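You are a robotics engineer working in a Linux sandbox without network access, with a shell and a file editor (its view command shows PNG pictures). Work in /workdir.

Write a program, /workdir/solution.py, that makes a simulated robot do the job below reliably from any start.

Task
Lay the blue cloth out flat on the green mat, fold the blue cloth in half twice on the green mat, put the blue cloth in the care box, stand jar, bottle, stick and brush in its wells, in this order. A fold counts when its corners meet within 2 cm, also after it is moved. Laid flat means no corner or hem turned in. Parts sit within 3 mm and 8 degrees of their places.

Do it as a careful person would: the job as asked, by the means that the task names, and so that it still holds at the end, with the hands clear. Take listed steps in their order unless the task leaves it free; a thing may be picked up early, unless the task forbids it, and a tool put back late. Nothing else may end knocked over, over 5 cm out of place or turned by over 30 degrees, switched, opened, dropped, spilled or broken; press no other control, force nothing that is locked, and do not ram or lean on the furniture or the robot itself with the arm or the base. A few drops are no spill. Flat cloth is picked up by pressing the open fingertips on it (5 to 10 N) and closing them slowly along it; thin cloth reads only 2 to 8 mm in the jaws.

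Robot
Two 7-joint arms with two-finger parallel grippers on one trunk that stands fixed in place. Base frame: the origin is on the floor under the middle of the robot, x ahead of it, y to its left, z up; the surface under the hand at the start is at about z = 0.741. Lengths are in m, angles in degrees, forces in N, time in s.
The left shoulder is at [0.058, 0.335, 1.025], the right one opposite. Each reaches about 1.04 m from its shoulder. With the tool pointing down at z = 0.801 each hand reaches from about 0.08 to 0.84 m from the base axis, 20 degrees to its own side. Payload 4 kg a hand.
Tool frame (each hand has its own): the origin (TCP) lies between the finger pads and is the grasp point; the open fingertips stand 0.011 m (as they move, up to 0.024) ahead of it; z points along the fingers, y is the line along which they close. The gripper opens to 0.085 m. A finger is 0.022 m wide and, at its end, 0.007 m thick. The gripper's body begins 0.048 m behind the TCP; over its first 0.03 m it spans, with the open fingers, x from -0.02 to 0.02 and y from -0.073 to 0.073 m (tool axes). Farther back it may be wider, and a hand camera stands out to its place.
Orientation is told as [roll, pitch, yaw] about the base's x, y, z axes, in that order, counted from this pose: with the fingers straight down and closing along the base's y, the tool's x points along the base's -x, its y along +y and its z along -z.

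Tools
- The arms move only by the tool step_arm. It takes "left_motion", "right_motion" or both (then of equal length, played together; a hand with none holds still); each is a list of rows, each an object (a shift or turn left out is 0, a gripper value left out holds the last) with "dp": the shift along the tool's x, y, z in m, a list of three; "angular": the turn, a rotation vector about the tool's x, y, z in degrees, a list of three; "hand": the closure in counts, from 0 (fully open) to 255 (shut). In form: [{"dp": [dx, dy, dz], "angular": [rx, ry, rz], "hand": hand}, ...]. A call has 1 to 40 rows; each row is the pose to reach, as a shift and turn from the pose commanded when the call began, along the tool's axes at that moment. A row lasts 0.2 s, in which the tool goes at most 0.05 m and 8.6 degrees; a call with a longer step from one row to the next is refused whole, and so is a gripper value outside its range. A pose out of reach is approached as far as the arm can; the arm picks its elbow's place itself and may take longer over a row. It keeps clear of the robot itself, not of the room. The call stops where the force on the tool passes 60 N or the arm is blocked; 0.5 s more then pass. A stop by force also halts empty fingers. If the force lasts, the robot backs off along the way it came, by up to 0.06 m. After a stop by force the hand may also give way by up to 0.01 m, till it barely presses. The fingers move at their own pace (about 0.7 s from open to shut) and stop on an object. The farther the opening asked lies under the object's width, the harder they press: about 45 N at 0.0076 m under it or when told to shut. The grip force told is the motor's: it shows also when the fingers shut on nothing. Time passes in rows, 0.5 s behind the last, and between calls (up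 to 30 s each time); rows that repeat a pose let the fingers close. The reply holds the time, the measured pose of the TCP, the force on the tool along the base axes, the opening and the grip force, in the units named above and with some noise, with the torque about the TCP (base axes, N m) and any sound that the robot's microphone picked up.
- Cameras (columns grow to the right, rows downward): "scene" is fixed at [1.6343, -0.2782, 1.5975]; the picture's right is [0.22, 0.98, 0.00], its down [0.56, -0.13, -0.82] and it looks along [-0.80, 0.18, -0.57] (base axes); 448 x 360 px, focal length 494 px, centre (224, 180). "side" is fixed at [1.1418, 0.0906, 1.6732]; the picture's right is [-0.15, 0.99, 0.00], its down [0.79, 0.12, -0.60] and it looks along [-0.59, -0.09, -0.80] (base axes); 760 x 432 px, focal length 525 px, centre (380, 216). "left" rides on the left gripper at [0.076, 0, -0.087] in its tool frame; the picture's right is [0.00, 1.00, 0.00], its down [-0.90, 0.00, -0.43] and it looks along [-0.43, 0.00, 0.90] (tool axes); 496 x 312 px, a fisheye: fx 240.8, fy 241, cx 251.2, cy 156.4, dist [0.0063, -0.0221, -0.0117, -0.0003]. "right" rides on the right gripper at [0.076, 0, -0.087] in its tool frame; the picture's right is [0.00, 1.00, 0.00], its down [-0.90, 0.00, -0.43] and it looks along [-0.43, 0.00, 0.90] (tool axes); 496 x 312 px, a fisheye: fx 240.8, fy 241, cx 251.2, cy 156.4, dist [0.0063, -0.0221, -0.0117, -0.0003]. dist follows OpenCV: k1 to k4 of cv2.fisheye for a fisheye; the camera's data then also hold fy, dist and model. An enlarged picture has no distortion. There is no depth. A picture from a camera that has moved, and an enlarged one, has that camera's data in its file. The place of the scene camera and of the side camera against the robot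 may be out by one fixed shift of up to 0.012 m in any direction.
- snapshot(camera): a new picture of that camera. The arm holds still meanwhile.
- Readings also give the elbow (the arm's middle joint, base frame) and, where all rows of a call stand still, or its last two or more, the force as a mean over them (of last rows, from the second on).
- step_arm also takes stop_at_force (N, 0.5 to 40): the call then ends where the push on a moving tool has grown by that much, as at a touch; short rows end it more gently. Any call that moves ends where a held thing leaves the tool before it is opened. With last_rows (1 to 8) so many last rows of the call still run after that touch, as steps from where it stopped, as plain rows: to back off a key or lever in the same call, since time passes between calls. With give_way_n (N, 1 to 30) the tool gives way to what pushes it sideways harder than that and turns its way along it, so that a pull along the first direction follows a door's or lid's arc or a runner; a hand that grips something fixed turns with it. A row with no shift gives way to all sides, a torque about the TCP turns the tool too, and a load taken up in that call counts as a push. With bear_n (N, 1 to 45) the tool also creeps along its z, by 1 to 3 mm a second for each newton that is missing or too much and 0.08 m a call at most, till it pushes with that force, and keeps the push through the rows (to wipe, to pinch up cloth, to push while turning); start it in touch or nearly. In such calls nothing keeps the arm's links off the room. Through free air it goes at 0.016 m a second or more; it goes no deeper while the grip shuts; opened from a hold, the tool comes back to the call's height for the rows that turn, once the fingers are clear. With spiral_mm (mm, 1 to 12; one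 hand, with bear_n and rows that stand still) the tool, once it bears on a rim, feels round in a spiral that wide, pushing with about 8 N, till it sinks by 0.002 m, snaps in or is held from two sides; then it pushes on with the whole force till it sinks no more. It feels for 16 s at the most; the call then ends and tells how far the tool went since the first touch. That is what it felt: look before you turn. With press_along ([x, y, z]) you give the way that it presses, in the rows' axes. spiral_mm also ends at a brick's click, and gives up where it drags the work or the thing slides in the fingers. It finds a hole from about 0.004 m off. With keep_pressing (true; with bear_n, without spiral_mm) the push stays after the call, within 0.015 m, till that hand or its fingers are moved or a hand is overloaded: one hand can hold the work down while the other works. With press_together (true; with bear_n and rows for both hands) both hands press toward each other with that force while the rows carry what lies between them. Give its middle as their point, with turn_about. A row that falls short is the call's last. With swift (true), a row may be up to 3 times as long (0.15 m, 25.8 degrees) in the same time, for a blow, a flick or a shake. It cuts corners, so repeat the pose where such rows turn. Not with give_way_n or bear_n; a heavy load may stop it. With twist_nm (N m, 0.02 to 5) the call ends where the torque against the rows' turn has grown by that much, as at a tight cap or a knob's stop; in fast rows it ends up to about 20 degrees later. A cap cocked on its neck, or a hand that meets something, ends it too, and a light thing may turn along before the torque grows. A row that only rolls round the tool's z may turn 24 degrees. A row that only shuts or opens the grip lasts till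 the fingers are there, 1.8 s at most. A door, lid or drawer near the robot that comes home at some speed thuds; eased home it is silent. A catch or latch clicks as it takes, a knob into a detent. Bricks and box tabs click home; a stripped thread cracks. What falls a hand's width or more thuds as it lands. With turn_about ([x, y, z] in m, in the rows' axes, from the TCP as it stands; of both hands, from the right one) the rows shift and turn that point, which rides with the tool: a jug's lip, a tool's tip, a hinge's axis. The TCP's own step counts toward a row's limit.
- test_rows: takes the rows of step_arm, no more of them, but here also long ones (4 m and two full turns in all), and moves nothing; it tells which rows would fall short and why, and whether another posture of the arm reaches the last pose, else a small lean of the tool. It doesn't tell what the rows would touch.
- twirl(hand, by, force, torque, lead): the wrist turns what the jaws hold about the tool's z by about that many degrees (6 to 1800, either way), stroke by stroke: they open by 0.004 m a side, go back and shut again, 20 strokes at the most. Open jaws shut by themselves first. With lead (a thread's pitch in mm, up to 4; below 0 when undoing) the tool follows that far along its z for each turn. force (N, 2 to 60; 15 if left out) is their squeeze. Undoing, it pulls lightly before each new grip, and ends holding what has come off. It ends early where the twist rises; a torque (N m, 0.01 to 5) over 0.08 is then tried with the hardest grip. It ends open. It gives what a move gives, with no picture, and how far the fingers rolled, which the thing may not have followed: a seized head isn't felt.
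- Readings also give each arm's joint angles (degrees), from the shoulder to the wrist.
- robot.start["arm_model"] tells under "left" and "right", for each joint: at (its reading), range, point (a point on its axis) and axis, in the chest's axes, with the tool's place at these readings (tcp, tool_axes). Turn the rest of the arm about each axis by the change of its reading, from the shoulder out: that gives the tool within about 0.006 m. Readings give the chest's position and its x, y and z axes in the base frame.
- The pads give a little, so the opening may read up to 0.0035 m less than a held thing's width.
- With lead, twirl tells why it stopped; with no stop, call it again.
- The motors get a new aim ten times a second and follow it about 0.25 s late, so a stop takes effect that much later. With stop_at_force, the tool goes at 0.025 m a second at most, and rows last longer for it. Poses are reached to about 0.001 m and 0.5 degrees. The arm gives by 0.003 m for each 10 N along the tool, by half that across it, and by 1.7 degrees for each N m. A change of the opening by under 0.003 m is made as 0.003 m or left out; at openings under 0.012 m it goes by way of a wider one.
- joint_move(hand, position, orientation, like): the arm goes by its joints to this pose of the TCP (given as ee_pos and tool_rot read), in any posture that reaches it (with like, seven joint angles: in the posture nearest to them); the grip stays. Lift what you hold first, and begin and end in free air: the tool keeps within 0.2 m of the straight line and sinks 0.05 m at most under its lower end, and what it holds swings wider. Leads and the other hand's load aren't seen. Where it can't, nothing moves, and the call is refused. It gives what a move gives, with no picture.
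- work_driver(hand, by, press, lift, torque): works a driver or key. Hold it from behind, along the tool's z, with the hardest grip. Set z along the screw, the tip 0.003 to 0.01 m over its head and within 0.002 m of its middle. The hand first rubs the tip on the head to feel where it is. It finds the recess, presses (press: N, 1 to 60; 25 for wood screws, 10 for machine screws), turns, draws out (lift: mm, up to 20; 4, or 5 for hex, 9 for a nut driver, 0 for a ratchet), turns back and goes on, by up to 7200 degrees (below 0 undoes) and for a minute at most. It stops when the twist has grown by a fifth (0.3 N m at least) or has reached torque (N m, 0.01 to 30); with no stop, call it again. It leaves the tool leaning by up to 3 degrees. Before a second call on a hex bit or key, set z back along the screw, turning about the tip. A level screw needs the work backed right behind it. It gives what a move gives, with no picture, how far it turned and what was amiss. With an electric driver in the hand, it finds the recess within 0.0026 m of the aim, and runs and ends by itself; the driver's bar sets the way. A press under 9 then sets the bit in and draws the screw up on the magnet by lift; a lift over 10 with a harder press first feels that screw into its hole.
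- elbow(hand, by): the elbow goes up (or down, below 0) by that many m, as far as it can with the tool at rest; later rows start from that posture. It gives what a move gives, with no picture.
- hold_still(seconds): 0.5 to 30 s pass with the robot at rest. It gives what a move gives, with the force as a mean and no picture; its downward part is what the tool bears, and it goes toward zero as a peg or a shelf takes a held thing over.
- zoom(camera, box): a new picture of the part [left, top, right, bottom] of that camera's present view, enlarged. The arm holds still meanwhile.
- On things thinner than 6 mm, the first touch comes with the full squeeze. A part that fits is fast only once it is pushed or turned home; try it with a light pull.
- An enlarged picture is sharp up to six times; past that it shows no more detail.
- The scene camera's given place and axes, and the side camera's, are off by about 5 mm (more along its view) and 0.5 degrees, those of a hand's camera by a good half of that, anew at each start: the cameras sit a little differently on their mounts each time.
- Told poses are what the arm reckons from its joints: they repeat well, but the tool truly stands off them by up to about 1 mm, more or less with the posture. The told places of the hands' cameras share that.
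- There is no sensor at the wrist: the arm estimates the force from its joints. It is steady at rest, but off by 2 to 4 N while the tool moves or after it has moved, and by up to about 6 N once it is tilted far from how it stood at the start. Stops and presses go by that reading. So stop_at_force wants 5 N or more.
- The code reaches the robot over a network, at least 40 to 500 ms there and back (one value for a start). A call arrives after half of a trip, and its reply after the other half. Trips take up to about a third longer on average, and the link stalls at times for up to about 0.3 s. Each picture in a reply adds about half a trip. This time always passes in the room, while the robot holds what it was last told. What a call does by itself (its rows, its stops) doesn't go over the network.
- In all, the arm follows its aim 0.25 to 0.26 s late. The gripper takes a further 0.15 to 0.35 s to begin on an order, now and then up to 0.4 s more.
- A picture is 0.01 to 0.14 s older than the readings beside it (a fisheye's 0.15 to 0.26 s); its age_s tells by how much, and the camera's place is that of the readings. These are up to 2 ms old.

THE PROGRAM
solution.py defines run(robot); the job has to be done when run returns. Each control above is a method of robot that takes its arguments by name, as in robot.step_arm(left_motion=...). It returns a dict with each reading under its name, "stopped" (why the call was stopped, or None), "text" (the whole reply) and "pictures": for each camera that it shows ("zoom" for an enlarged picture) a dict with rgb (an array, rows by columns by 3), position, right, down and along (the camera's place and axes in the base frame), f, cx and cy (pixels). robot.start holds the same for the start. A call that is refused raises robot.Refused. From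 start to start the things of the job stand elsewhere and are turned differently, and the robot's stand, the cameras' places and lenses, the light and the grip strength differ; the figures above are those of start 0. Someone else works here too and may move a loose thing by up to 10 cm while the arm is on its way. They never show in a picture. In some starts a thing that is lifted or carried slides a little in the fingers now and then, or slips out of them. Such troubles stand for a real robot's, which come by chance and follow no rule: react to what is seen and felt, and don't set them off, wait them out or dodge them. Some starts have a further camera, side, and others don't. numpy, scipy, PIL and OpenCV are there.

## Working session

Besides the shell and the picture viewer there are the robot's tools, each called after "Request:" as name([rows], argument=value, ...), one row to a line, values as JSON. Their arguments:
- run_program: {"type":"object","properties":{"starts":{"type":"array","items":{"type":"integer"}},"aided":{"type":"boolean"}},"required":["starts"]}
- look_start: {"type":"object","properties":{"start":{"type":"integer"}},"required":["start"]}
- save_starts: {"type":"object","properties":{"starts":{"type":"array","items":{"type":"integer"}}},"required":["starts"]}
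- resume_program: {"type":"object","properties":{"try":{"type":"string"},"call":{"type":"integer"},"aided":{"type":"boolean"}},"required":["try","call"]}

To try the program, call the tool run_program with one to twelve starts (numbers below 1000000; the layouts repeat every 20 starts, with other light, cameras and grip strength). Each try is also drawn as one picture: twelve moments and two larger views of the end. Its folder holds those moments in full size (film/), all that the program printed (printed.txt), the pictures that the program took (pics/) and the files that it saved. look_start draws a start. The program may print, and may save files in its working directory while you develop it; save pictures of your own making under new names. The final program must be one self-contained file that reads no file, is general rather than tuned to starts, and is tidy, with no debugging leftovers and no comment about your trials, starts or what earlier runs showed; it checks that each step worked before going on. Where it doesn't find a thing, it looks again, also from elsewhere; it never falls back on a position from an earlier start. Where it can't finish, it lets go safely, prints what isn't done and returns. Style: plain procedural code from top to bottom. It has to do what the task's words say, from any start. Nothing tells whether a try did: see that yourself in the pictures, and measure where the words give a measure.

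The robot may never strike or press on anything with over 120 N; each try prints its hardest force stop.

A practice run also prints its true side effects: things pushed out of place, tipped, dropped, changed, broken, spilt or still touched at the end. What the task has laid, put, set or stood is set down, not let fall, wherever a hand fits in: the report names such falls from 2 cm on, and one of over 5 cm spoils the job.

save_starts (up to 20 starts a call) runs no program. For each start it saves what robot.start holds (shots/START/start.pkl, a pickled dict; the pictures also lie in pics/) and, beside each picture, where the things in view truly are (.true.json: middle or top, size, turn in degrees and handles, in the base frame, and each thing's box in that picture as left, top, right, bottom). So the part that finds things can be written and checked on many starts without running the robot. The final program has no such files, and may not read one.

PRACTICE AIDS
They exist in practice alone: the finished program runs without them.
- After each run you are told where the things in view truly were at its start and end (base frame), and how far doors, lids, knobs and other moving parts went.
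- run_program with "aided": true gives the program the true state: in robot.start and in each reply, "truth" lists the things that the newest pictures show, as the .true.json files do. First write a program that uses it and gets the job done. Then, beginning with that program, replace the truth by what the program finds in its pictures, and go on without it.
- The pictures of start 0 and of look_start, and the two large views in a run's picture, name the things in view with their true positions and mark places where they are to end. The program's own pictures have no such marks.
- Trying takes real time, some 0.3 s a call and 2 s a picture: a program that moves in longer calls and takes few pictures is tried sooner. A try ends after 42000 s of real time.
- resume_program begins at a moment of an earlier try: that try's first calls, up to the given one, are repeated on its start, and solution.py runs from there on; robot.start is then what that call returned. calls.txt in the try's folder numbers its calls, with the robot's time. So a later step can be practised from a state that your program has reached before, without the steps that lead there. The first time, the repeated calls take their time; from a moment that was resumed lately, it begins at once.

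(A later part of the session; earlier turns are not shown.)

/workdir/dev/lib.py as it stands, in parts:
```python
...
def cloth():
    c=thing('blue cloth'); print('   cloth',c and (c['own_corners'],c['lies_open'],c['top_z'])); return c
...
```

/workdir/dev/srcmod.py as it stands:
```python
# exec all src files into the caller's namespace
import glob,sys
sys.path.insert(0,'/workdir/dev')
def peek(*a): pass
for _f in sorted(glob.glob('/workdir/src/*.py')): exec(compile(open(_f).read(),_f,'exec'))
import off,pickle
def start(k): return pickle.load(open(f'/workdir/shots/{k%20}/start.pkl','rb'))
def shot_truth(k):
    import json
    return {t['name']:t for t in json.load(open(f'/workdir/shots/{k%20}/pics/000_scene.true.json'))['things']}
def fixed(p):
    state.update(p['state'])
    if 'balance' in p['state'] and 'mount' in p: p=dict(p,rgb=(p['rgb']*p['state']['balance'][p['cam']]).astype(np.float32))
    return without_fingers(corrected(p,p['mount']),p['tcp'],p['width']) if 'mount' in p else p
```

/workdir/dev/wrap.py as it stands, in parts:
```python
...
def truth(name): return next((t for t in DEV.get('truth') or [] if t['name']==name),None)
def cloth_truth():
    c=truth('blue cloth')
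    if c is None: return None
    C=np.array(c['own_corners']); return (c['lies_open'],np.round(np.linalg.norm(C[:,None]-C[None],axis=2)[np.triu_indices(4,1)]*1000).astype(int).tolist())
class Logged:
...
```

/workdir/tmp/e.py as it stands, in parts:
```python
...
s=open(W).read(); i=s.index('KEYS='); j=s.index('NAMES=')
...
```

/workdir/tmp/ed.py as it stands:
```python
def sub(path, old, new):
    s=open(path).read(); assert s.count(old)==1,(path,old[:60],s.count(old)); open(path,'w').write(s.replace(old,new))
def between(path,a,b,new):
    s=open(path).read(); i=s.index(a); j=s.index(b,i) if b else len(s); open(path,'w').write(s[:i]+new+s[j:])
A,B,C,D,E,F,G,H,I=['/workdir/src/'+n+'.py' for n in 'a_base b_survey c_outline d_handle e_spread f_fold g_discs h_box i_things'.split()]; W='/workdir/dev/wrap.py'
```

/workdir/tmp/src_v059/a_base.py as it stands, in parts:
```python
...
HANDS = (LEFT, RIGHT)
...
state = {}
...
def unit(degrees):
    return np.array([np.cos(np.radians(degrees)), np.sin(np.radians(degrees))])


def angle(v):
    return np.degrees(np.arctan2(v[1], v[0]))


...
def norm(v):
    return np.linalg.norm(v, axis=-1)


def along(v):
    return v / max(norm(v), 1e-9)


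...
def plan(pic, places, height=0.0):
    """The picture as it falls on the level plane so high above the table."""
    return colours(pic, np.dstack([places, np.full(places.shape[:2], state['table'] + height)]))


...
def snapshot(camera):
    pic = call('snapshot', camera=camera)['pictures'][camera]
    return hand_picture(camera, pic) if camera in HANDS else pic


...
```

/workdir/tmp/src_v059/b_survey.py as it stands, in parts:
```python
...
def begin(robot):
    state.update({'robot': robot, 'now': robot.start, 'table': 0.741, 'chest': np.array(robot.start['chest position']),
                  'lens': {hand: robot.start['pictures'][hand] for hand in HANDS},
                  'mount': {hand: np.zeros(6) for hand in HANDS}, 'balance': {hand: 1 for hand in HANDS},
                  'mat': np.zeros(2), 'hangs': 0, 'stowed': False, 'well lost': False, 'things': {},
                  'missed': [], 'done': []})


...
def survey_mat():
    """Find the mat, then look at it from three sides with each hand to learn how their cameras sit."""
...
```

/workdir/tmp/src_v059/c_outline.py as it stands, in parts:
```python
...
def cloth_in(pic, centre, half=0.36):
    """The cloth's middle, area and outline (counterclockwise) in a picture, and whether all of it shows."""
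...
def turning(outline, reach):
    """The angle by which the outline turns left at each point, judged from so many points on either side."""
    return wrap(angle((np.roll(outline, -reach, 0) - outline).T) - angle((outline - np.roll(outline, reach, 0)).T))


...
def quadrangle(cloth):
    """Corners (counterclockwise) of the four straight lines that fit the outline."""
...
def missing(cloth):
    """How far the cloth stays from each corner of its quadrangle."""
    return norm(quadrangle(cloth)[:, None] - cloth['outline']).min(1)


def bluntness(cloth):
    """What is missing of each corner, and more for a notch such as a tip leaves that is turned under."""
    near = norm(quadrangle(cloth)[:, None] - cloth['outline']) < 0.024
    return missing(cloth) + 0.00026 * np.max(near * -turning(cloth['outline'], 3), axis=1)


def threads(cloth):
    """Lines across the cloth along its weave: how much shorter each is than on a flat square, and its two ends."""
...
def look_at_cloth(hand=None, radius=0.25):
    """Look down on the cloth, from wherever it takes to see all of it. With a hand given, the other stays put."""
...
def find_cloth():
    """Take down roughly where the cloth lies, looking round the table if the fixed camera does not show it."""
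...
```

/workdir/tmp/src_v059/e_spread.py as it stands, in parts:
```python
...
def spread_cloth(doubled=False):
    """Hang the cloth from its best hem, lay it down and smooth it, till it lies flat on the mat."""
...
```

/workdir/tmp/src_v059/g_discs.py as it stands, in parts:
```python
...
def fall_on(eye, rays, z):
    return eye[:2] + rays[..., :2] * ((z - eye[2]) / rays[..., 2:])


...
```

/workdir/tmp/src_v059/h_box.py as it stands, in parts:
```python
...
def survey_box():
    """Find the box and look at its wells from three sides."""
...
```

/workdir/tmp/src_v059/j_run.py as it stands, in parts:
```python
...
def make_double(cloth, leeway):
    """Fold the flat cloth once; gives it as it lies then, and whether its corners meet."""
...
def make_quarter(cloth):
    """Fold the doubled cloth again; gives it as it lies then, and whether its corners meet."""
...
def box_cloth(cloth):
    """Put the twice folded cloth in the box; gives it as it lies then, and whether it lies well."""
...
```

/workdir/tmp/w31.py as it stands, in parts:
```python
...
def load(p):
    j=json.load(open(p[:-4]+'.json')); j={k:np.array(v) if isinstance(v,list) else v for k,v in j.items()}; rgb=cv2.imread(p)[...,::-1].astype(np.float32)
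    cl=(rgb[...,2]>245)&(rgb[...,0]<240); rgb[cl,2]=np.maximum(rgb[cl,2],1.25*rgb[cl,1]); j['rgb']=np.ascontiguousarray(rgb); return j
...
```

View /workdir/tmp/t1.png

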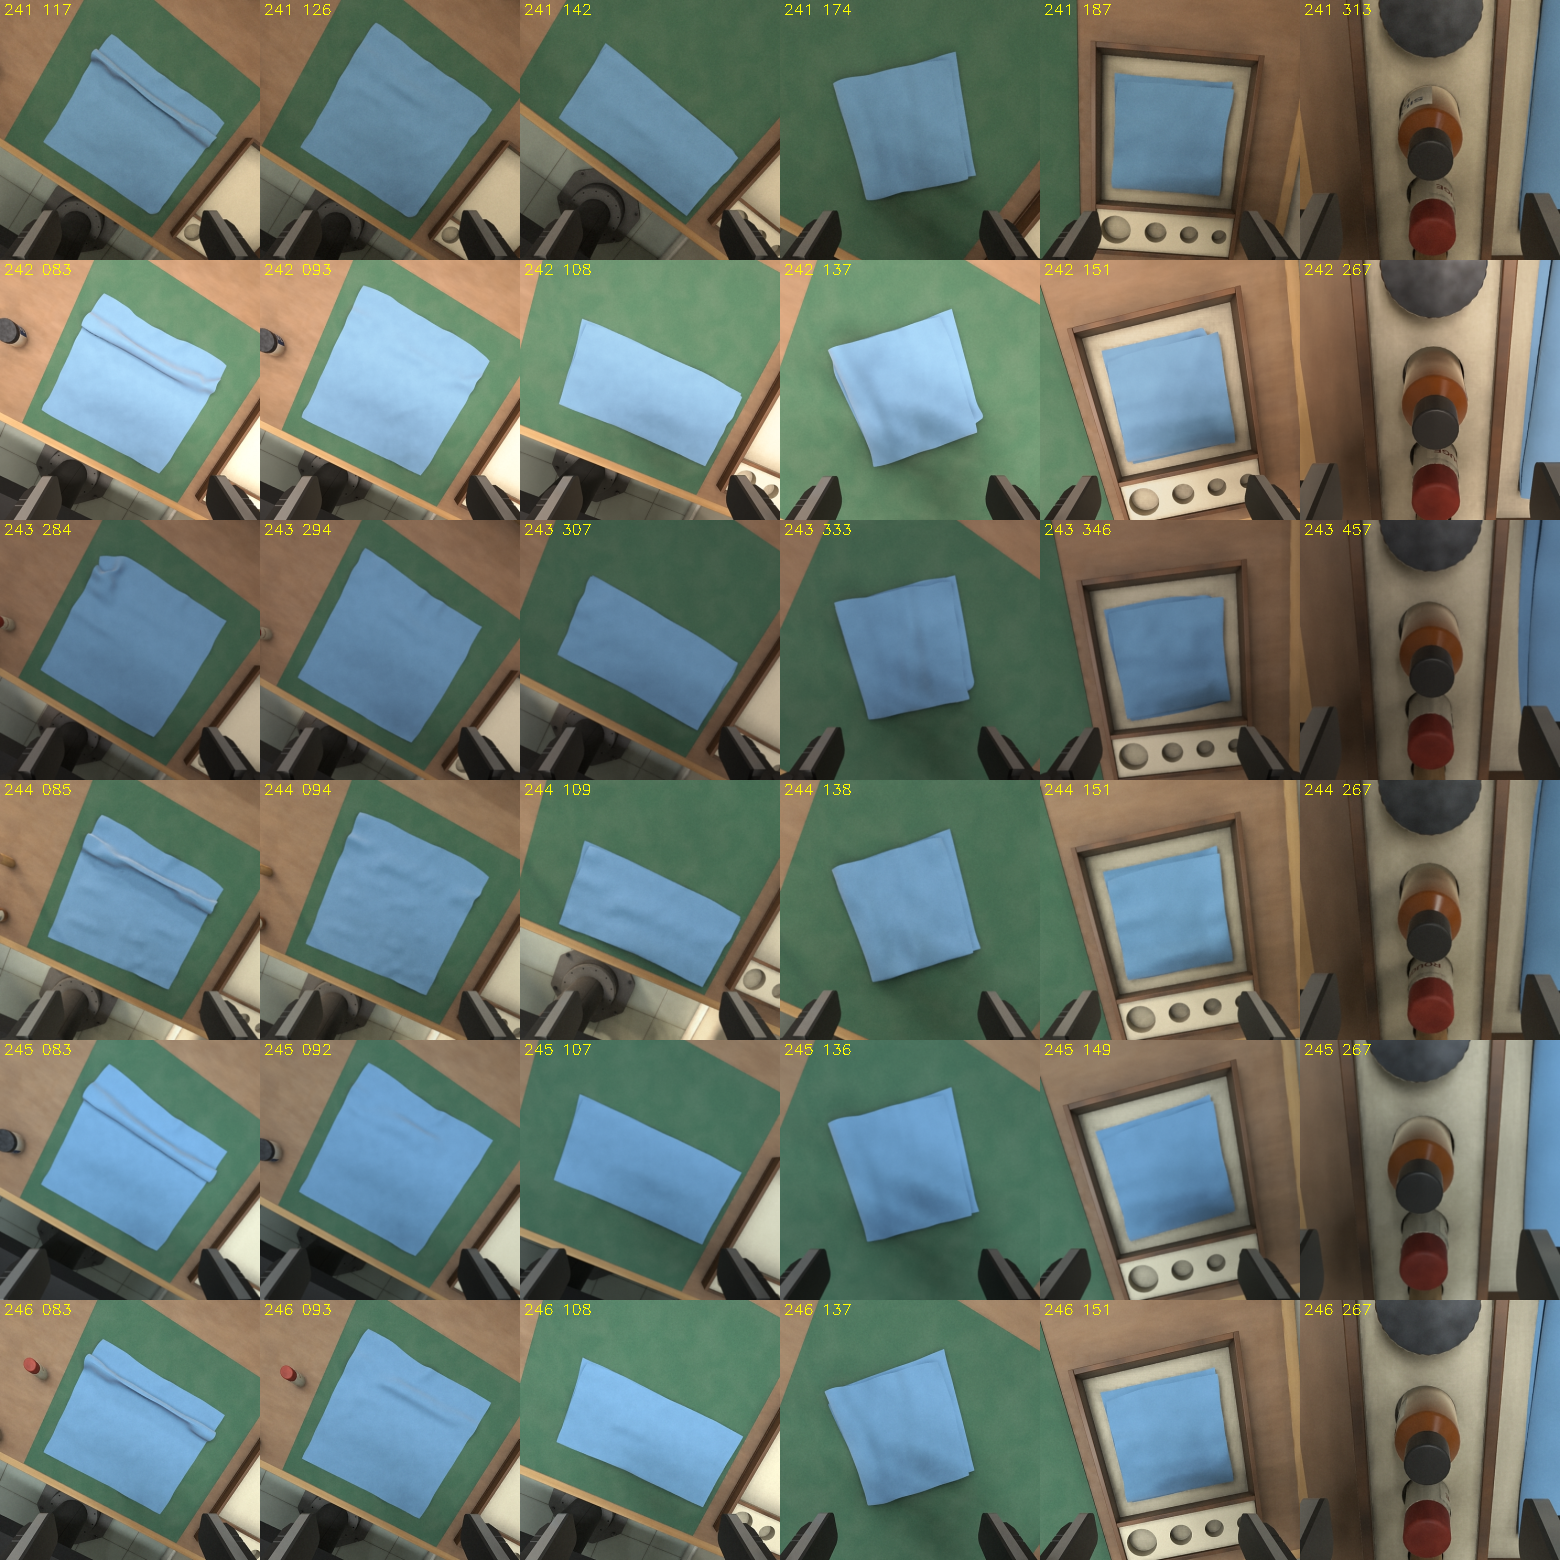

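View /workdir/tmp/t.png

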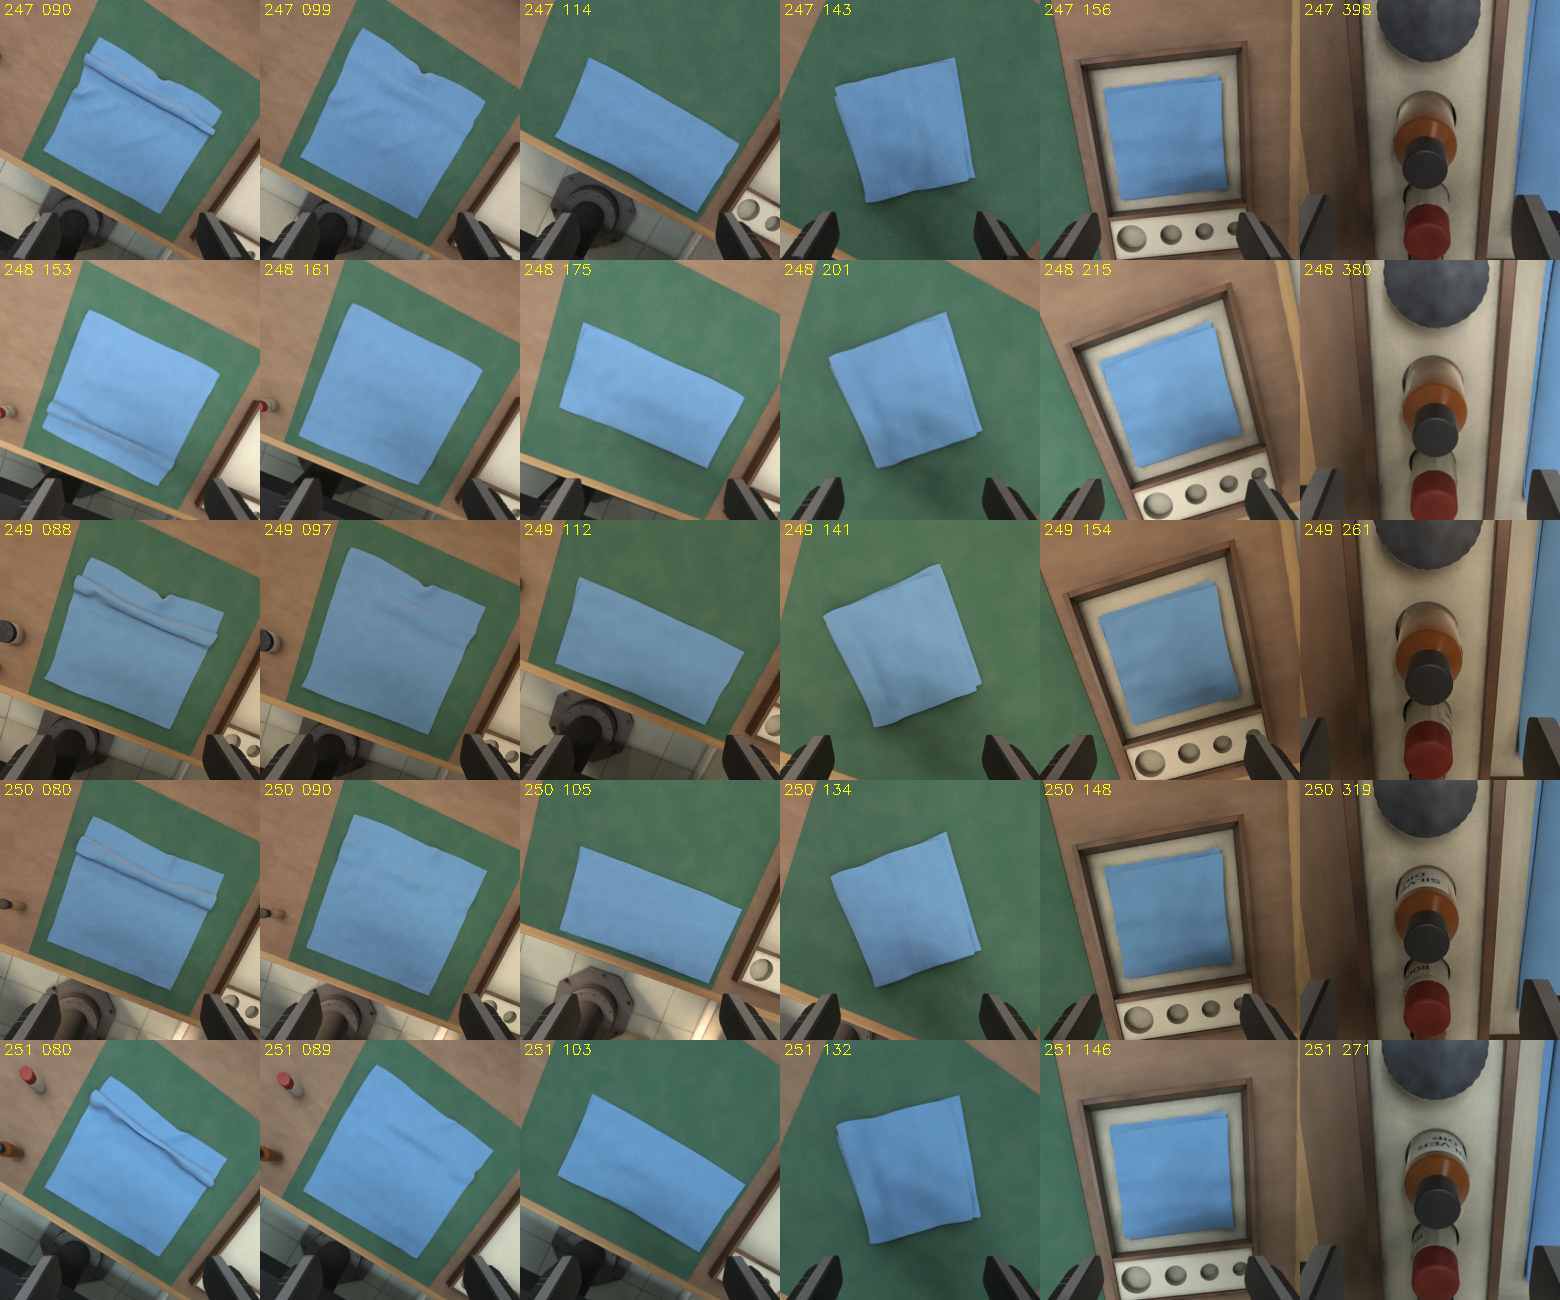

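```bash
cd /workdir && python3 - <<'E'
import cv2,numpy as np
def crop(p,fx,fy,r=0.09):
    im=cv2.imread(p); h,w=im.shape[:2]; R=int(r*w); x,y=int(fx*w),int(fy*h)
    c=im[max(y-R,0):y+R,max(x-R,0):x+R]; c=cv2.resize(c,(390,390),interpolation=cv2.INTER_CUBIC); cv2.putText(c,p[-25:],(3,14),0,0.5,(0,255,255),1); return c
d='runs/059_start240/pics/'; e='runs/059_start241/pics/'
a=[crop(d+'080_zoom.png',.6,.81),crop(d+'107_zoom.png',.6,.82),crop(d+'122_zoom.png',.85,.59),crop(d+'164_zoom.png',.29,.32)]
b=[crop(e+'117_zoom.png',.59,.8),crop(e+'126_zoom.png',.58,.81),crop(e+'142_zoom.png',.82,.6),crop(e+'187_zoom.png',.31,.3)]
cv2.imwrite('tmp/t.png',np.vstack([np.hstack(a),np.hstack(b)]))
E
python3 tmp/w31.py 59 2>&1 | grep -A8 "24[01]" | head -40
```

```text
059_start240 029:0.27 046:0.29 060:0.91/t91/21,3,4,1 080:0.75 090:0.82 098:0.91/t50/6,2,13,1 107:1.01/t12/5,4,8,3 122:0.53 150:0.28 164:0.27 166:0.27
059_start241 028:0.27 045:0.27 058:0.73 068:0.81 082:0.81 100:0.71 109:0.79 117:0.88/t48/7,6,8,1 126:0.99/t12/8,4,7,1 142:0.51 174:0.27 187:0.27 189:0.26
059_start242 030:0.28 044:0.81 064:0.75 074:0.83 083:0.92/t45/6,9,8,2 093:1.01/t15/4,9,7,3 108:0.53 137:0.28 151:0.28 153:0.27
059_start243 030:0.29 043:0.80 064:0.74 073:0.83 082:0.93/t32/5,11,7,1 091:0.99/t16/6,9,6,3 106:0.51 128:0.49 132:0.49 135:0.49 138:0.49 140:0.50 159:0.73 168:0.83 176:0.92/t48/8,10,7,1 186:1.00/t16/8,5,9,2 195:1.00/t16/8,4,6,3 208:0.51 229:0.48 232:0.48 235:0.49 238:0.49 240:0.49 258:0.72 267:0.80 276:0.89/t67/8,13,21,3 284:0.98/t32/9,6,22,4 294:1.00/t18/8,6,3,3 307:0.51 333:0.27 346:0.26 348:0.26
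059_start244 031:0.27 045:0.83 066:0.73 075:0.81 085:0.89/t51/1,6,14,2 094:1.00/t16/2,9,8,3 109:0.51 138:0.27 151:0.27 154:0.26
059_start245 031:0.29 044:0.84 065:0.76 074:0.84 083:0.94/t50/5,3,13,1 092:1.04/t16/6,3,8,2 107:0.55 136:0.29 149:0.28 152:0.27
059_start246 031:0.28 044:0.79 065:0.74 074:0.81 083:0.90/t47/2,4,10,2 093:1.00/t8/2,3,8,2 108:0.53 137:0.28 151:0.27 153:0.27
059_start247 030:0.25 043:0.74 053:0.84 072:0.74 081:0.80 090:0.89/t47/2,8,5,1 099:0.99/t14/3,6,4,1 114:0.52 143:0.27 156:0.27 158:0.27 231:0.27 291:0.27 293:0.27 367:0.27
059_start248 031:0.29 044:0.85 063:0.76 073:0.83 082:0.88/t58/6,7,14,3 091:1.00/t25/6,10,12,4 100:1.01/t16/7,5,5,3 110:1.01/t17/7,5,6,3 128:0.74 137:0.80 145:0.88/t67/8,6,5,3 153:0.97/t44/9,5,5,3 161:1.04/t10/4,6,5,4 175:0.54 201:0.28 215:0.28 217:0.28 277:0.27 279:0.27 307:0.27 309:0.27
059_start249 034:0.24 047:0.84 068:0.75 079:0.82 088:0.92/t47/1,3,11,3 097:1.02/t11/1,1,7,3 112:0.54 141:0.28 154:0.28 156:0.27
059_start250 030:0.29 043:0.80 062:0.74 071:0.81 080:0.92/t39/2,2,9,1 090:1.00/t13/4,2,7,1 105:0.52 134:0.27 148:0.27 150:0.26
059_start251 029:0.26 042:0.84 062:0.75 071:0.82 080:0.90/t50/3,2,12,2 089:1.02/t14/3,2,8,3 103:0.53 132:0.28 146:0.28 148:0.28
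```

View /workdir/tmp/t.png

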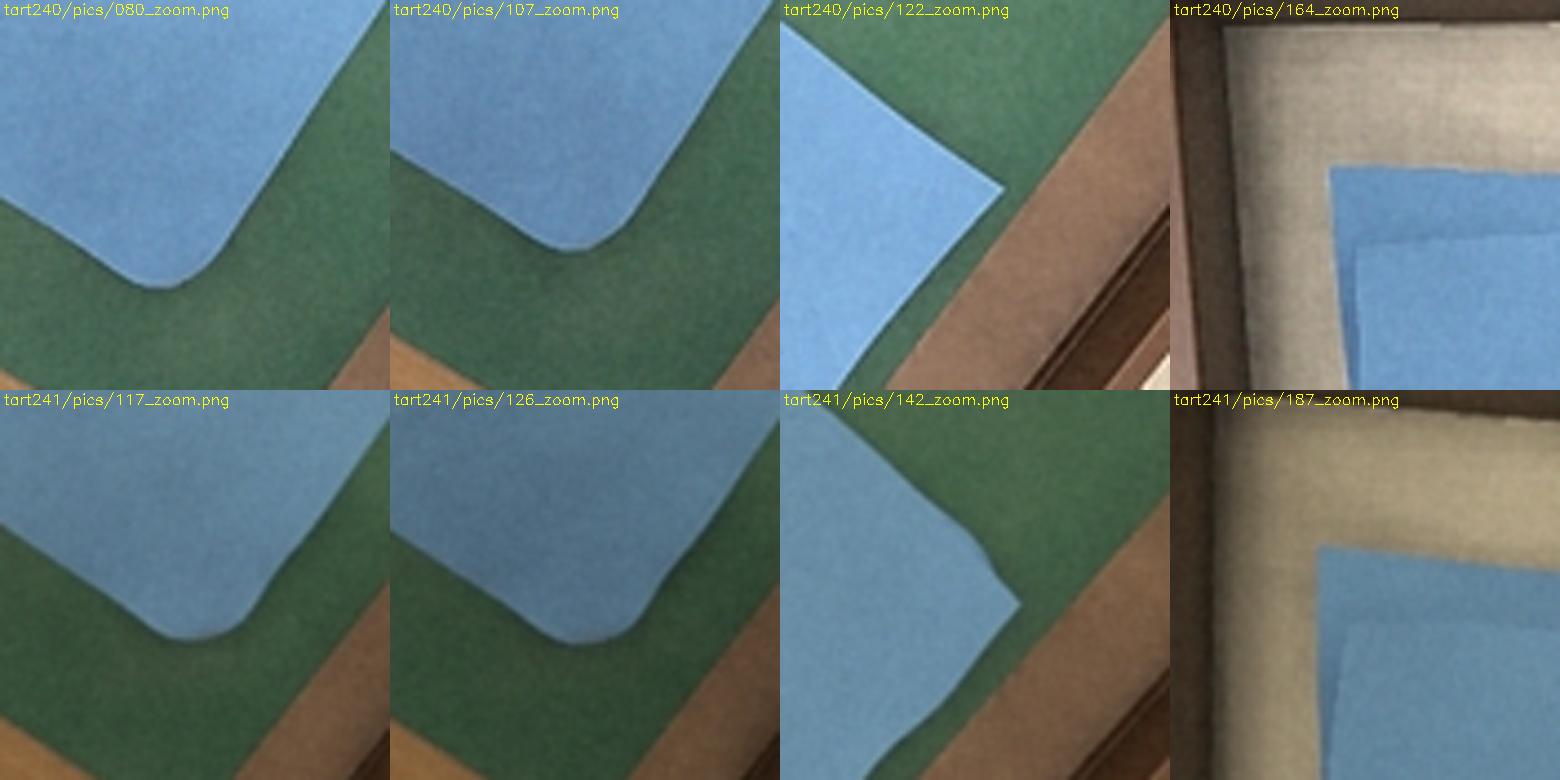

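```bash
cd /workdir && cat tmp/w31.py; ls -t tmp/*.py | head -24 | tr '\n' ' '; grep -l "bluntness\|notch" tmp/*.py
```

```text
# cloth measures in every close-up of final-build tries: python3 tmp/w31.py RUN...
import sys,glob,os,json,cv2,numpy as np,importlib.util
spec=importlib.util.spec_from_file_location('S','/workdir/tmp/solution_v053.py'); S=importlib.util.module_from_spec(spec); spec.loader.exec_module(S)
S.state['table']=0.741
def load(p):
    j=json.load(open(p[:-4]+'.json')); j={k:np.array(v) if isinstance(v,list) else v for k,v in j.items()}; rgb=cv2.imread(p)[...,::-1].astype(np.float32)
    cl=(rgb[...,2]>245)&(rgb[...,0]<240); rgb[cl,2]=np.maximum(rgb[cl,2],1.25*rgb[cl,1]); j['rgb']=np.ascontiguousarray(rgb); return j
def one(d):
    out=[]
    for p in sorted(glob.glob(d+'/pics/*_zoom.png'),key=lambda p:int(os.path.basename(p).split('_')[0])):
        pic=load(p)
        if pic['position'][2]<1.0: continue
        c=S.fall_on(pic['position'],pic['along'],0.741); cl=S.cloth_in(pic,c)
        if not cl or not cl['whole']: continue
        a=cl['area']/S.HEM**2; n=os.path.basename(p)[:3]
        if a>0.85:
            k=np.argmin(S.quadrangle(cl)@S.unit(45)); m=np.roll(S.missing(cl),-k)
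            out.append(f"{n}:{a:.2f}/t{S.threads(cl)[0].max()*1000:.0f}/"+','.join(f'{v*1000:.0f}' for v in m))
        else: out.append(f'{n}:{a:.2f}')
    return os.path.basename(d)+' '+' '.join(out)
if __name__=='__main__':
    from multiprocessing import Pool
    ds=[d for r in sys.argv[1:] for d in sorted(glob.glob(f'/workdir/runs/{int(r):03d}_start*'))]
    for s in Pool(4).map(one,ds): print(s)
tmp/w50.py tmp/j59.py tmp/solution_v059.py tmp/w43.py tmp/w42.py tmp/e58.py tmp/w41.py tmp/w40.py tmp/w39.py tmp/w38.py tmp/e57.py tmp/e56.py tmp/w37.py tmp/w36.py tmp/w35.py tmp/e55.py tmp/w34.py tmp/w33.py tmp/w32.py tmp/solution_v054.py tmp/judge.py tmp/w31.py tmp/solution_v053.py tmp/fin.py tmp/e58.py
tmp/fin.py
tmp/final.py
tmp/solution_v050.py
tmp/solution_v053.py
tmp/solution_v054.py
tmp/solution_v059.py
tmp/w41.py
```

```bash
cd /workdir && cat tmp/w41.py; cat tmp/w40.py | head -40; cat tmp/w39.py | head -40; nproc
```

```text
import pickle,cv2,numpy as np
from scipy import ndimage
R=pickle.load(open('/workdir/tmp/ears.pkl','rb')); norm=lambda v:np.linalg.norm(v,axis=-1)
def notch(O,reach=4,rad=0.028):
    a,b=np.roll(O,reach,0),np.roll(O,-reach,0); c=b-a; d=O-a
    sag=(c[:,0]*d[:,1]-c[:,1]*d[:,0])/norm(c)
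    near=norm(O)<rad
    return sag[near].max() if near.any() else 0
for reach in (3,4):
  for rad in (0.024,0.028):
    N=np.array([notch(r['O'],reach,rad) for r in R])*1e3; M=np.array([r['m'] for r in R])*1e3; U=np.array([r['under'] for r in R])*1e3; Z=np.array([r['z'] for r in R])*1e3; TH=np.array([r['th'] for r in R])*1e3
    ear=(U>8.5)&(Z<5); clean=(U<4)&(TH<22)
    print(reach,rad,'ears',[(round(m),round(n,1)) for m,n in sorted(zip(M[ear],N[ear]))][:14])
    for w in (0,1.5,2.5):
        S=M+w*np.maximum(N,0)
        print('   w',w,'ear',np.sort(S[ear]).round(1)[:9],'clean top',np.sort(S[clean])[::-1].round(1)[:22],clean.sum())
import pickle,cv2,numpy as np
R=pickle.load(open('/workdir/tmp/ears.pkl','rb'))
S=sorted([r for r in R if r['under']>0.0065],key=lambda r:-r['under'])[:32]+sorted([r for r in R if r['under']<=0.0065 and r['th']<0.022],key=lambda r:-r['m'])[:16]
ims=[]
for r in S:
    im=r['im'][...,::-1].copy(); p=((r['tip']+0.015)/0.0005).astype(int); cv2.circle(im,(int(p[1]),int(p[0])),3,(0,0,255),-1)
    cv2.putText(im,f"{r['run'][-3:]} {r['t']:.0f} c{r['j']}",(60,160),0,0.4,(0,0,0),1); cv2.putText(im,f"m{r['m']*1e3:.0f} u{r['under']*1e3:.0f} z{r['z']*1e3:.0f} t{r['th']*1e3:.0f}",(50,175),0,0.4,(0,0,0),1); ims.append(im)
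ims+=[0*ims[0]]*(-len(ims)%8)
cv2.imwrite('/workdir/tmp/t.png',np.vstack([np.hstack(ims[i:i+8]) for i in range(0,len(ims),8)]))
import sys; exec(open('/workdir/dev/srcmod.py').read())
from multiprocessing import Pool
def one(d):
    out=[]
    for tag,p,t in off.load(d):
        if not (isinstance(p,dict) and 'look_at_cloth' in tag and t and 'mount' in p): continue
        c=t.get('blue cloth')
        if not c or c['lies_open']<0.8: continue
        pic=fixed(p); rgb=pic['rgb']; cl=(p['rgb'][...,2]>245)&(p['rgb'][...,0]<240); rgb[cl,2]=np.maximum(rgb[cl,2],1.25*rgb[cl,1])
        cloth=cloth_in(pic,state['cloth'])
        if not cloth or not cloth['whole'] or cloth['area']<0.96*HEM**2 or threads(cloth)[0].max()>0.032: continue
        Q=quadrangle(cloth); T=np.array(c['own_corners']); m=missing(cloth); O=cloth['outline']
        for k in range(4):
            j=np.argmin(norm(T[:,:2]-Q[k])); u=along(Q[k-2]-Q[k]); a,b=unit(angle(u)-45),unit(angle(u)+45); s=np.arange(-0.015,0.075,0.0005)
            im=plan(pic,Q[k]+s[:,None,None]*a+s[:,None]*b)
            out.append(dict(run=d[-12:].strip('/'),t=p['time'],m=m[k],off=norm(T[j,:2]-Q[k]),under=float(inside(cloth,T[j:j+1,:2])[0]),z=T[j,2]-0.74,tip=(T[j,:2]-Q[k])@np.array([a,b]).T,im=np.clip(im,0,255).astype(np.uint8),O=(O-Q[k])@np.array([a,b]).T,th=threads(cloth)[0].max(),j=j))
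    return out
ds=sum((off.runs(k) for k in (39,43,44,45,46,47,48,49,57)),[])
R=sum(Pool(4).map(one,ds),[]); pickle.dump(R,open('/workdir/tmp/ears.pkl','wb')); print(len(R))
2
```

```bash
cd /workdir && cat > tmp/w51.py <<'E'
import sys,glob,os,json,cv2,pickle,numpy as np,importlib.util
sys.path.insert(0,'/workdir/tmp')
import w31
S=w31.S
def one(d):
    out=[]
    for p in sorted(glob.glob(d+'/pics/*_zoom.png'),key=lambda p:int(os.path.basename(p).split('_')[0])):
        j=json.load(open(p[:-4]+'.json'))
        if j['position'][2]<1.0: continue
        pic=w31.load(p)
        c=S.fall_on(pic['position'],pic['along'],0.741); cloth=S.cloth_in(pic,c)
        if not cloth or not cloth['whole'] or cloth['area']<0.96*S.HEM**2 or S.threads(cloth)[0].max()>0.032: continue
        Q=S.quadrangle(cloth); m=S.missing(cloth); O=cloth['outline']
        for k in range(4):
            u=S.along(Q[k-2]-Q[k]); a,b=S.unit(S.angle(u)-45),S.unit(S.angle(u)+45); s=np.arange(-0.015,0.075,0.0005)
            im=S.plan(pic,Q[k]+s[:,None,None]*a+s[:,None]*b)
            out.append(dict(run=d[-12:],t=int(os.path.basename(p)[:3]),m=m[k],under=-1,z=-1,tip=np.array([-1,-1.]),im=np.clip(im,0,255).astype(np.uint8),O=(O-Q[k])@np.array([a,b]).T,th=S.threads(cloth)[0].max(),j=int(((S.angle(-u)+180)%360)//90)))
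    return out
if __name__=='__main__':
    from multiprocessing import Pool
    ds=[d for r in (50,53,54,58,59) for d in sorted(glob.glob(f'/workdir/runs/{r:03d}_start*'))]
    R=sum(Pool(2).map(one,ds),[]); pickle.dump(R,open('/workdir/tmp/ears2.pkl','wb')); print(len(R))
E
time python3 tmp/w51.py
cat > tmp/w52.py <<'E'
import pickle,cv2,numpy as np,sys
sys.path.insert(0,'/workdir/tmp'); import w31; S=w31.S; norm=S.norm
R=pickle.load(open('/workdir/tmp/ears.pkl','rb'))+pickle.load(open('/workdir/tmp/ears2.pkl','rb'))
for r in R:
    O=r['O']; near=norm(O)<0.024
    if not near.any(): r.update(b=1,s2=0,s3=0); continue
    r['b']=r['m']+0.00026*np.max(near*-S.turning(O,3)); r['s2']=np.max(near*S.turning(O,2)); r['s3']=np.max(near*S.turning(O,3))
P=[r for r in R if r['b']<0.0115 and r['th']<0.021]; print(len(R),len(P))
print(np.percentile([r['s2'] for r in P],[1,2,3,5,10,25,50,75]).round(),np.percentile([r['s3'] for r in P],[1,2,3,5,10,25,50,75]).round())
key=sys.argv[1]
P.sort(key=lambda r:r[key]); ims=[]
for r in P[:56]:
    im=r['im'][...,::-1].copy(); p=((r['tip']+0.015)/0.0005).astype(int); cv2.circle(im,(int(p[1]),int(p[0])),3,(0,0,255),-1)
    cv2.putText(im,f"{r['run'][-3:]} {r['t']:.0f} c{r['j']}",(60,145),0,0.4,(0,0,0),1); cv2.putText(im,f"s{r['s2']:.0f}/{r['s3']:.0f} b{r['b']*1e3:.0f}",(60,160),0,0.4,(0,0,0),1)
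    if r['under']>=0: cv2.putText(im,f"m{r['m']*1e3:.0f} u{r['under']*1e3:.0f} z{r['z']*1e3:.0f}",(50,175),0,0.4,(0,0,0),1)
    ims.append(im)
cv2.imwrite('/workdir/tmp/t.png',np.vstack([np.hstack(ims[i:i+8]) for i in range(0,len(ims),8)]))
E
python3 tmp/w52.py s2
```

```text
556
1356 955
[31. 38. 40. 42. 44. 51. 55. 63.] [39. 49. 51. 52. 55. 59. 66. 72.]
real	0m29.252s
user	0m48.977s
sys	0m5.670s
```

View /workdir/tmp/t.png

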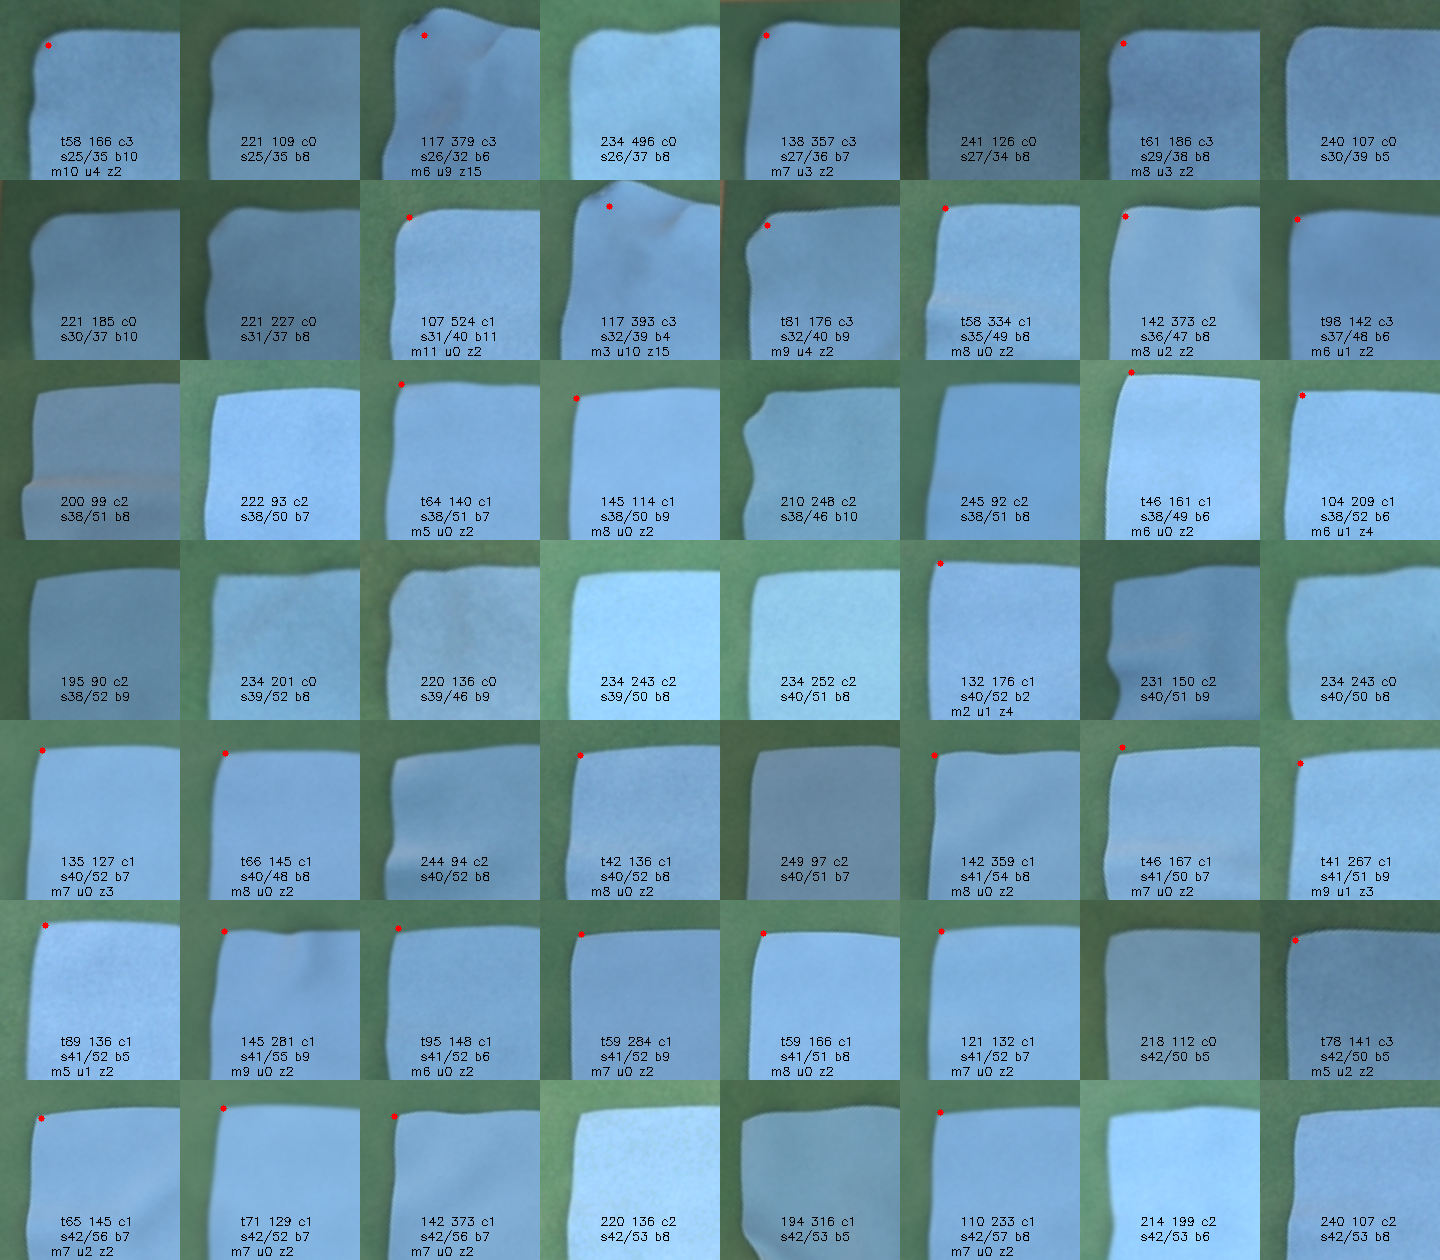

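```bash
cd /workdir && python3 - <<'E'
exec(open('/workdir/tmp/ed.py').read())
between(C,'def bluntness(cloth):','def threads(cloth):','''def bluntness(cloth):
    """What is missing of each corner, and more for the notch or the rounding that a tip leaves when it turns under."""
    bends = (norm(quadrangle(cloth)[:, None] - cloth['outline']) < 0.024) * turning(cloth['outline'], 3)
    return missing(cloth) - 0.00026 * bends.min(1) + 0.001 * np.maximum(48 - bends.max(1), 0)


''')
E
cat dev/x6.py; cat dev/mk.sh; grep -n "zoom" runs/059_start241/calls.txt | sed -n 5,16p; cat dev/u12.py
```

```text
def resume(robot):
    R=Logged(robot); R.start=dict(robot.start,pictures={c:robot.snapshot(camera=c)['pictures'][c] for c in ('scene',*HANDS)}); DEV['pics']=dict(R.start['pictures'])
    begin(R); state['hung by']=np.zeros(2); survey_mat(); find_cloth()
def ear_view(tag,corner):
    hand=nearer_hand(corner); other=other_than(hand)
    travel({hand:look_pose(hand,above(corner),0.2),other:rest_pose(other)},{hand:FULL},settle=1); DEV['tag']=tag; close_up(hand,above(corner),0.06)
    peek(tag+'_s',above(corner),0.06); print(tag,np.round((np.array(truth('blue cloth')['own_corners'])-[0,0,0.74])*1000).astype(int).tolist())
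PATIENCE=260
def job():
    state['hangs']=1
    cloth=spread_cloth(); state['hung by']=unit(0); print('FLAT',state['now']['time'],cloth_truth()); ear_view('ear',facing(cloth)[2])
    cloth,good=make_double(cloth,0); print('DOUBLE',good,cloth_truth())
    if good: cloth,good=make_quarter(cloth,0); print('QUARTER',good,cloth_truth())
def run(robot):
    try: resume(robot); job()
    except Exception as e:
        import traceback; print('CRASH',state['now']['time'],traceback.format_exc()[-500:])
#!/bin/bash
# dev/mk.sh devfile : practice build
cd /workdir; cat src/*.py dev/wrap.py $1 > solution.py; python3 -m py_compile solution.py && wc -l solution.py; date
23:23 32.2 s zoom
33:33 53.0 s zoom
37:37 56.3 s zoom
47:47 77.1 s zoom
55:55 93.3 s zoom
66:66 117.5 s zoom
80:80 155.8 s zoom
87:87 170.2 s zoom
94:94 183.8 s zoom
102:102 199.4 s zoom
115:115 230.6 s zoom
122:122 242.6 s zoom
_run=run; PATIENCE=900
def run(robot):
    try: _run(Logged(robot))
    except Exception as e:
        import traceback; print('CRASH',state['now']['time'],traceback.format_exc()[-500:])
    print('done',state['done'],'wall',DEV.get('wall'))
```

```bash
cd /workdir && cat > dev/x7.py <<'E'
def resume(robot):
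    R=Logged(robot); R.start=dict(robot.start,pictures={c:robot.snapshot(camera=c)['pictures'][c] for c in ('scene',*HANDS)}); DEV['pics']=dict(R.start['pictures'])
    begin(R); state['hung by']=np.zeros(2); survey_mat(); survey_box(); find_cloth()
def corners_mm(): return np.round((np.array(truth('blue cloth')['own_corners'])-[0,0,0.74])*1000).astype(int).tolist()
def job():
    state['hangs']=1
    cloth=look_at_cloth(); print('BEFORE',np.round(bluntness(cloth)*1e3),corners_mm())
    cloth=spread_cloth(); state['hung by']=unit(0); print('FLAT',state['now']['time'],state['hangs'],cloth_truth(),np.round(bluntness(cloth)*1e3),corners_mm())
    cloth,good=make_double(cloth,0); print('DOUBLE',good,cloth_truth(),corners_mm())
    if good: cloth,good=make_quarter(cloth); print('QUARTER',good,cloth_truth(),corners_mm())
    if good: cloth,good=box_cloth(cloth); print('BOX',good,cloth_truth(),corners_mm())
def run(robot):
    try: resume(robot); job()
    except Exception as e:
        import traceback; print('CRASH',state['now']['time'],traceback.format_exc()[-500:])
E
bash dev/mk.sh dev/x7.py; cat src/b_survey.py
```

```text
2072 solution.py
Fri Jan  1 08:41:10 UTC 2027

# ---------------------------------------------------------------- the mat and the cameras' mounts

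MAT_GREEN = np.array([86, 124, 99])         # the hand cameras' colours are scaled to show the mat so


def begin(robot):
    state.update({'robot': robot, 'now': robot.start, 'table': 0.741, 'chest': np.array(robot.start['chest position']),
                  'lens': {hand: robot.start['pictures'][hand] for hand in HANDS},
                  'mount': {hand: np.zeros(6) for hand in HANDS}, 'balance': {hand: 1 for hand in HANDS},
                  'mat': np.zeros(2), 'hangs': 0, 'stowed': False, 'well lost': False, 'things': {},
                  'missed': [], 'done': []})


def find_mat(pics):
    """Middle, turn and half side of the mat, from whatever the pictures show of it."""
    places = grid([0.6, 0], 0.7, 0.004)
    mask = largest(np.any([green(plan(pic, places)) for pic in pics], axis=0))
    if mask.sum() * 0.004 ** 2 < 0.08:
        return None
    middle, sides, turn = cv2.minAreaRect(places[mask].astype(np.float32))
    return np.array([*middle, (turn + 45) % 90 - 45, np.mean(sides) / 2])


def mat_edges(pic, mat, margin):
    """Rays to the points where the picture shows the mat's green next to bare wood, and the side of each."""
    rays, sides = [], []
    offsets = np.linspace(-margin, margin, 49)
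    for side in (-1, 0, 1):
        out = unit(mat[2] + 90 * side)
        line = mat[:2] + out * mat[3] + np.outer(np.linspace(-0.93, 0.93, 60) * mat[3], square_to(out))
        strips = plan(pic, line[:, None] + offsets[:, None] * out)
        inner, outer = strips[:, :8].mean(1), strips[:, -8:].mean(1)
        step_colour = inner - outer
        share = np.einsum('ijk,ik->ij', strips - outer[:, None], step_colour) / (norm(step_colour) ** 2 + 1)[:, None]
        good = green(inner) & (outer[:, 0] > 1.1 * outer[:, 1]) & (outer[:, 1] > outer[:, 2]) & (outer[:, 0] > 50)
        good &= np.abs(np.diff(ndimage.uniform_filter1d(share, 5, axis=1), axis=1)).sum(1) < 1.6
        edge = line + np.outer((np.clip(share, 0, 1).mean(1) * 2 - 1) * margin, out)
        rays += [above(p) - pic['position'] for p in edge[good]]
        sides += [side] * int(good.sum())
    return np.reshape(rays, (-1, 3)), np.array(sides, int)


def fit_mounts(views, mat):
    """Find the mat and the errors of the hand cameras' mounts that make all views of its edges agree."""
    spread = np.r_[[0.003] * 3, [0.006] * 3]
    x = np.r_[mat, state['table'], np.zeros(12)]
    for margin in (0.02, 0.01):
        seen = []
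        for hand, pic in views:
            error = x[5:11] if hand == LEFT else x[11:]
            rays, sides = mat_edges(corrected(pic, error), x[:4], margin)
            seen.append((hand, pic, Rotation.from_rotvec(-pic['axes'] @ error[3:]).apply(rays), sides))

        def misfit(x):
            parts = [(x[5:] / np.tile(spread, 2)), [(x[4] - state['table']) / 0.002]]
            for hand, pic, rays, sides in seen:
                error = x[5:11] if hand == LEFT else x[11:]
                eye = pic['position'] + pic['axes'] @ error[:3]
                rays = Rotation.from_rotvec(pic['axes'] @ error[3:]).apply(rays)
                points = eye[:2] + rays[:, :2] * ((x[4] - eye[2]) / rays[:, 2:])
                off = np.sum((points - x[:2]) * unit(x[2] + 90 * sides).T, 1) - x[3]
                parts.append(0.6 * np.arcsinh(off / (0.0004 + 0.002 * norm(rays))))
            return np.concatenate(parts)

        if sum(len(sides) for *_, sides in seen) < 150:
            return None
        x = least_squares(misfit, x, x_scale=np.r_[0.003, 0.003, 0.3, 0.003, 0.003, spread, spread]).x
    return x


def survey_mat():
    """Find the mat, then look at it from three sides with each hand to learn how their cameras sit."""
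    pics = list(state['now']['pictures'].values())
    mat = find_mat([state['now']['pictures']['scene']])
    if mat is None:
        travel({hand: rest_pose(hand) for hand in HANDS}, settle=1)
        mat = find_mat(pics + [snapshot(camera) for camera in ('scene', *HANDS)])
    if mat is None:
        raise Trouble('the mat was not found')
    state['mat'], views = mat[:2], []
    for heading, ahead, aside, height in ((-90, -0.06, 0.17, 0.28), (0, -0.17, 0.2, 0.13), (90, -0.04, 0.17, 0.3)):
        travel({hand: reaching(hand, above(mat[:2] + [ahead, aside * SIGN[hand]], height), heading * SIGN[hand])
                for hand in HANDS}, settle=2, height=0.13)
        views += [(hand, snapshot(hand)) for hand in HANDS]
    mat = find_mat([pic for _, pic in views])
    fit = None if mat is None else fit_mounts(views, mat)
    if fit is None:
        raise Trouble("the mat's edges were not seen")
    state.update({'mat': fit[:2], 'mat size': fit[3], 'table': fit[4], 'mount': {LEFT: fit[5:11], RIGHT: fit[11:]}})

    for hand in HANDS:
        seen = np.vstack([pic['rgb'][green(pic['rgb'])] for camera, pic in views if camera == hand])
        state['balance'][hand] = MAT_GREEN / np.median(seen, axis=0)
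```

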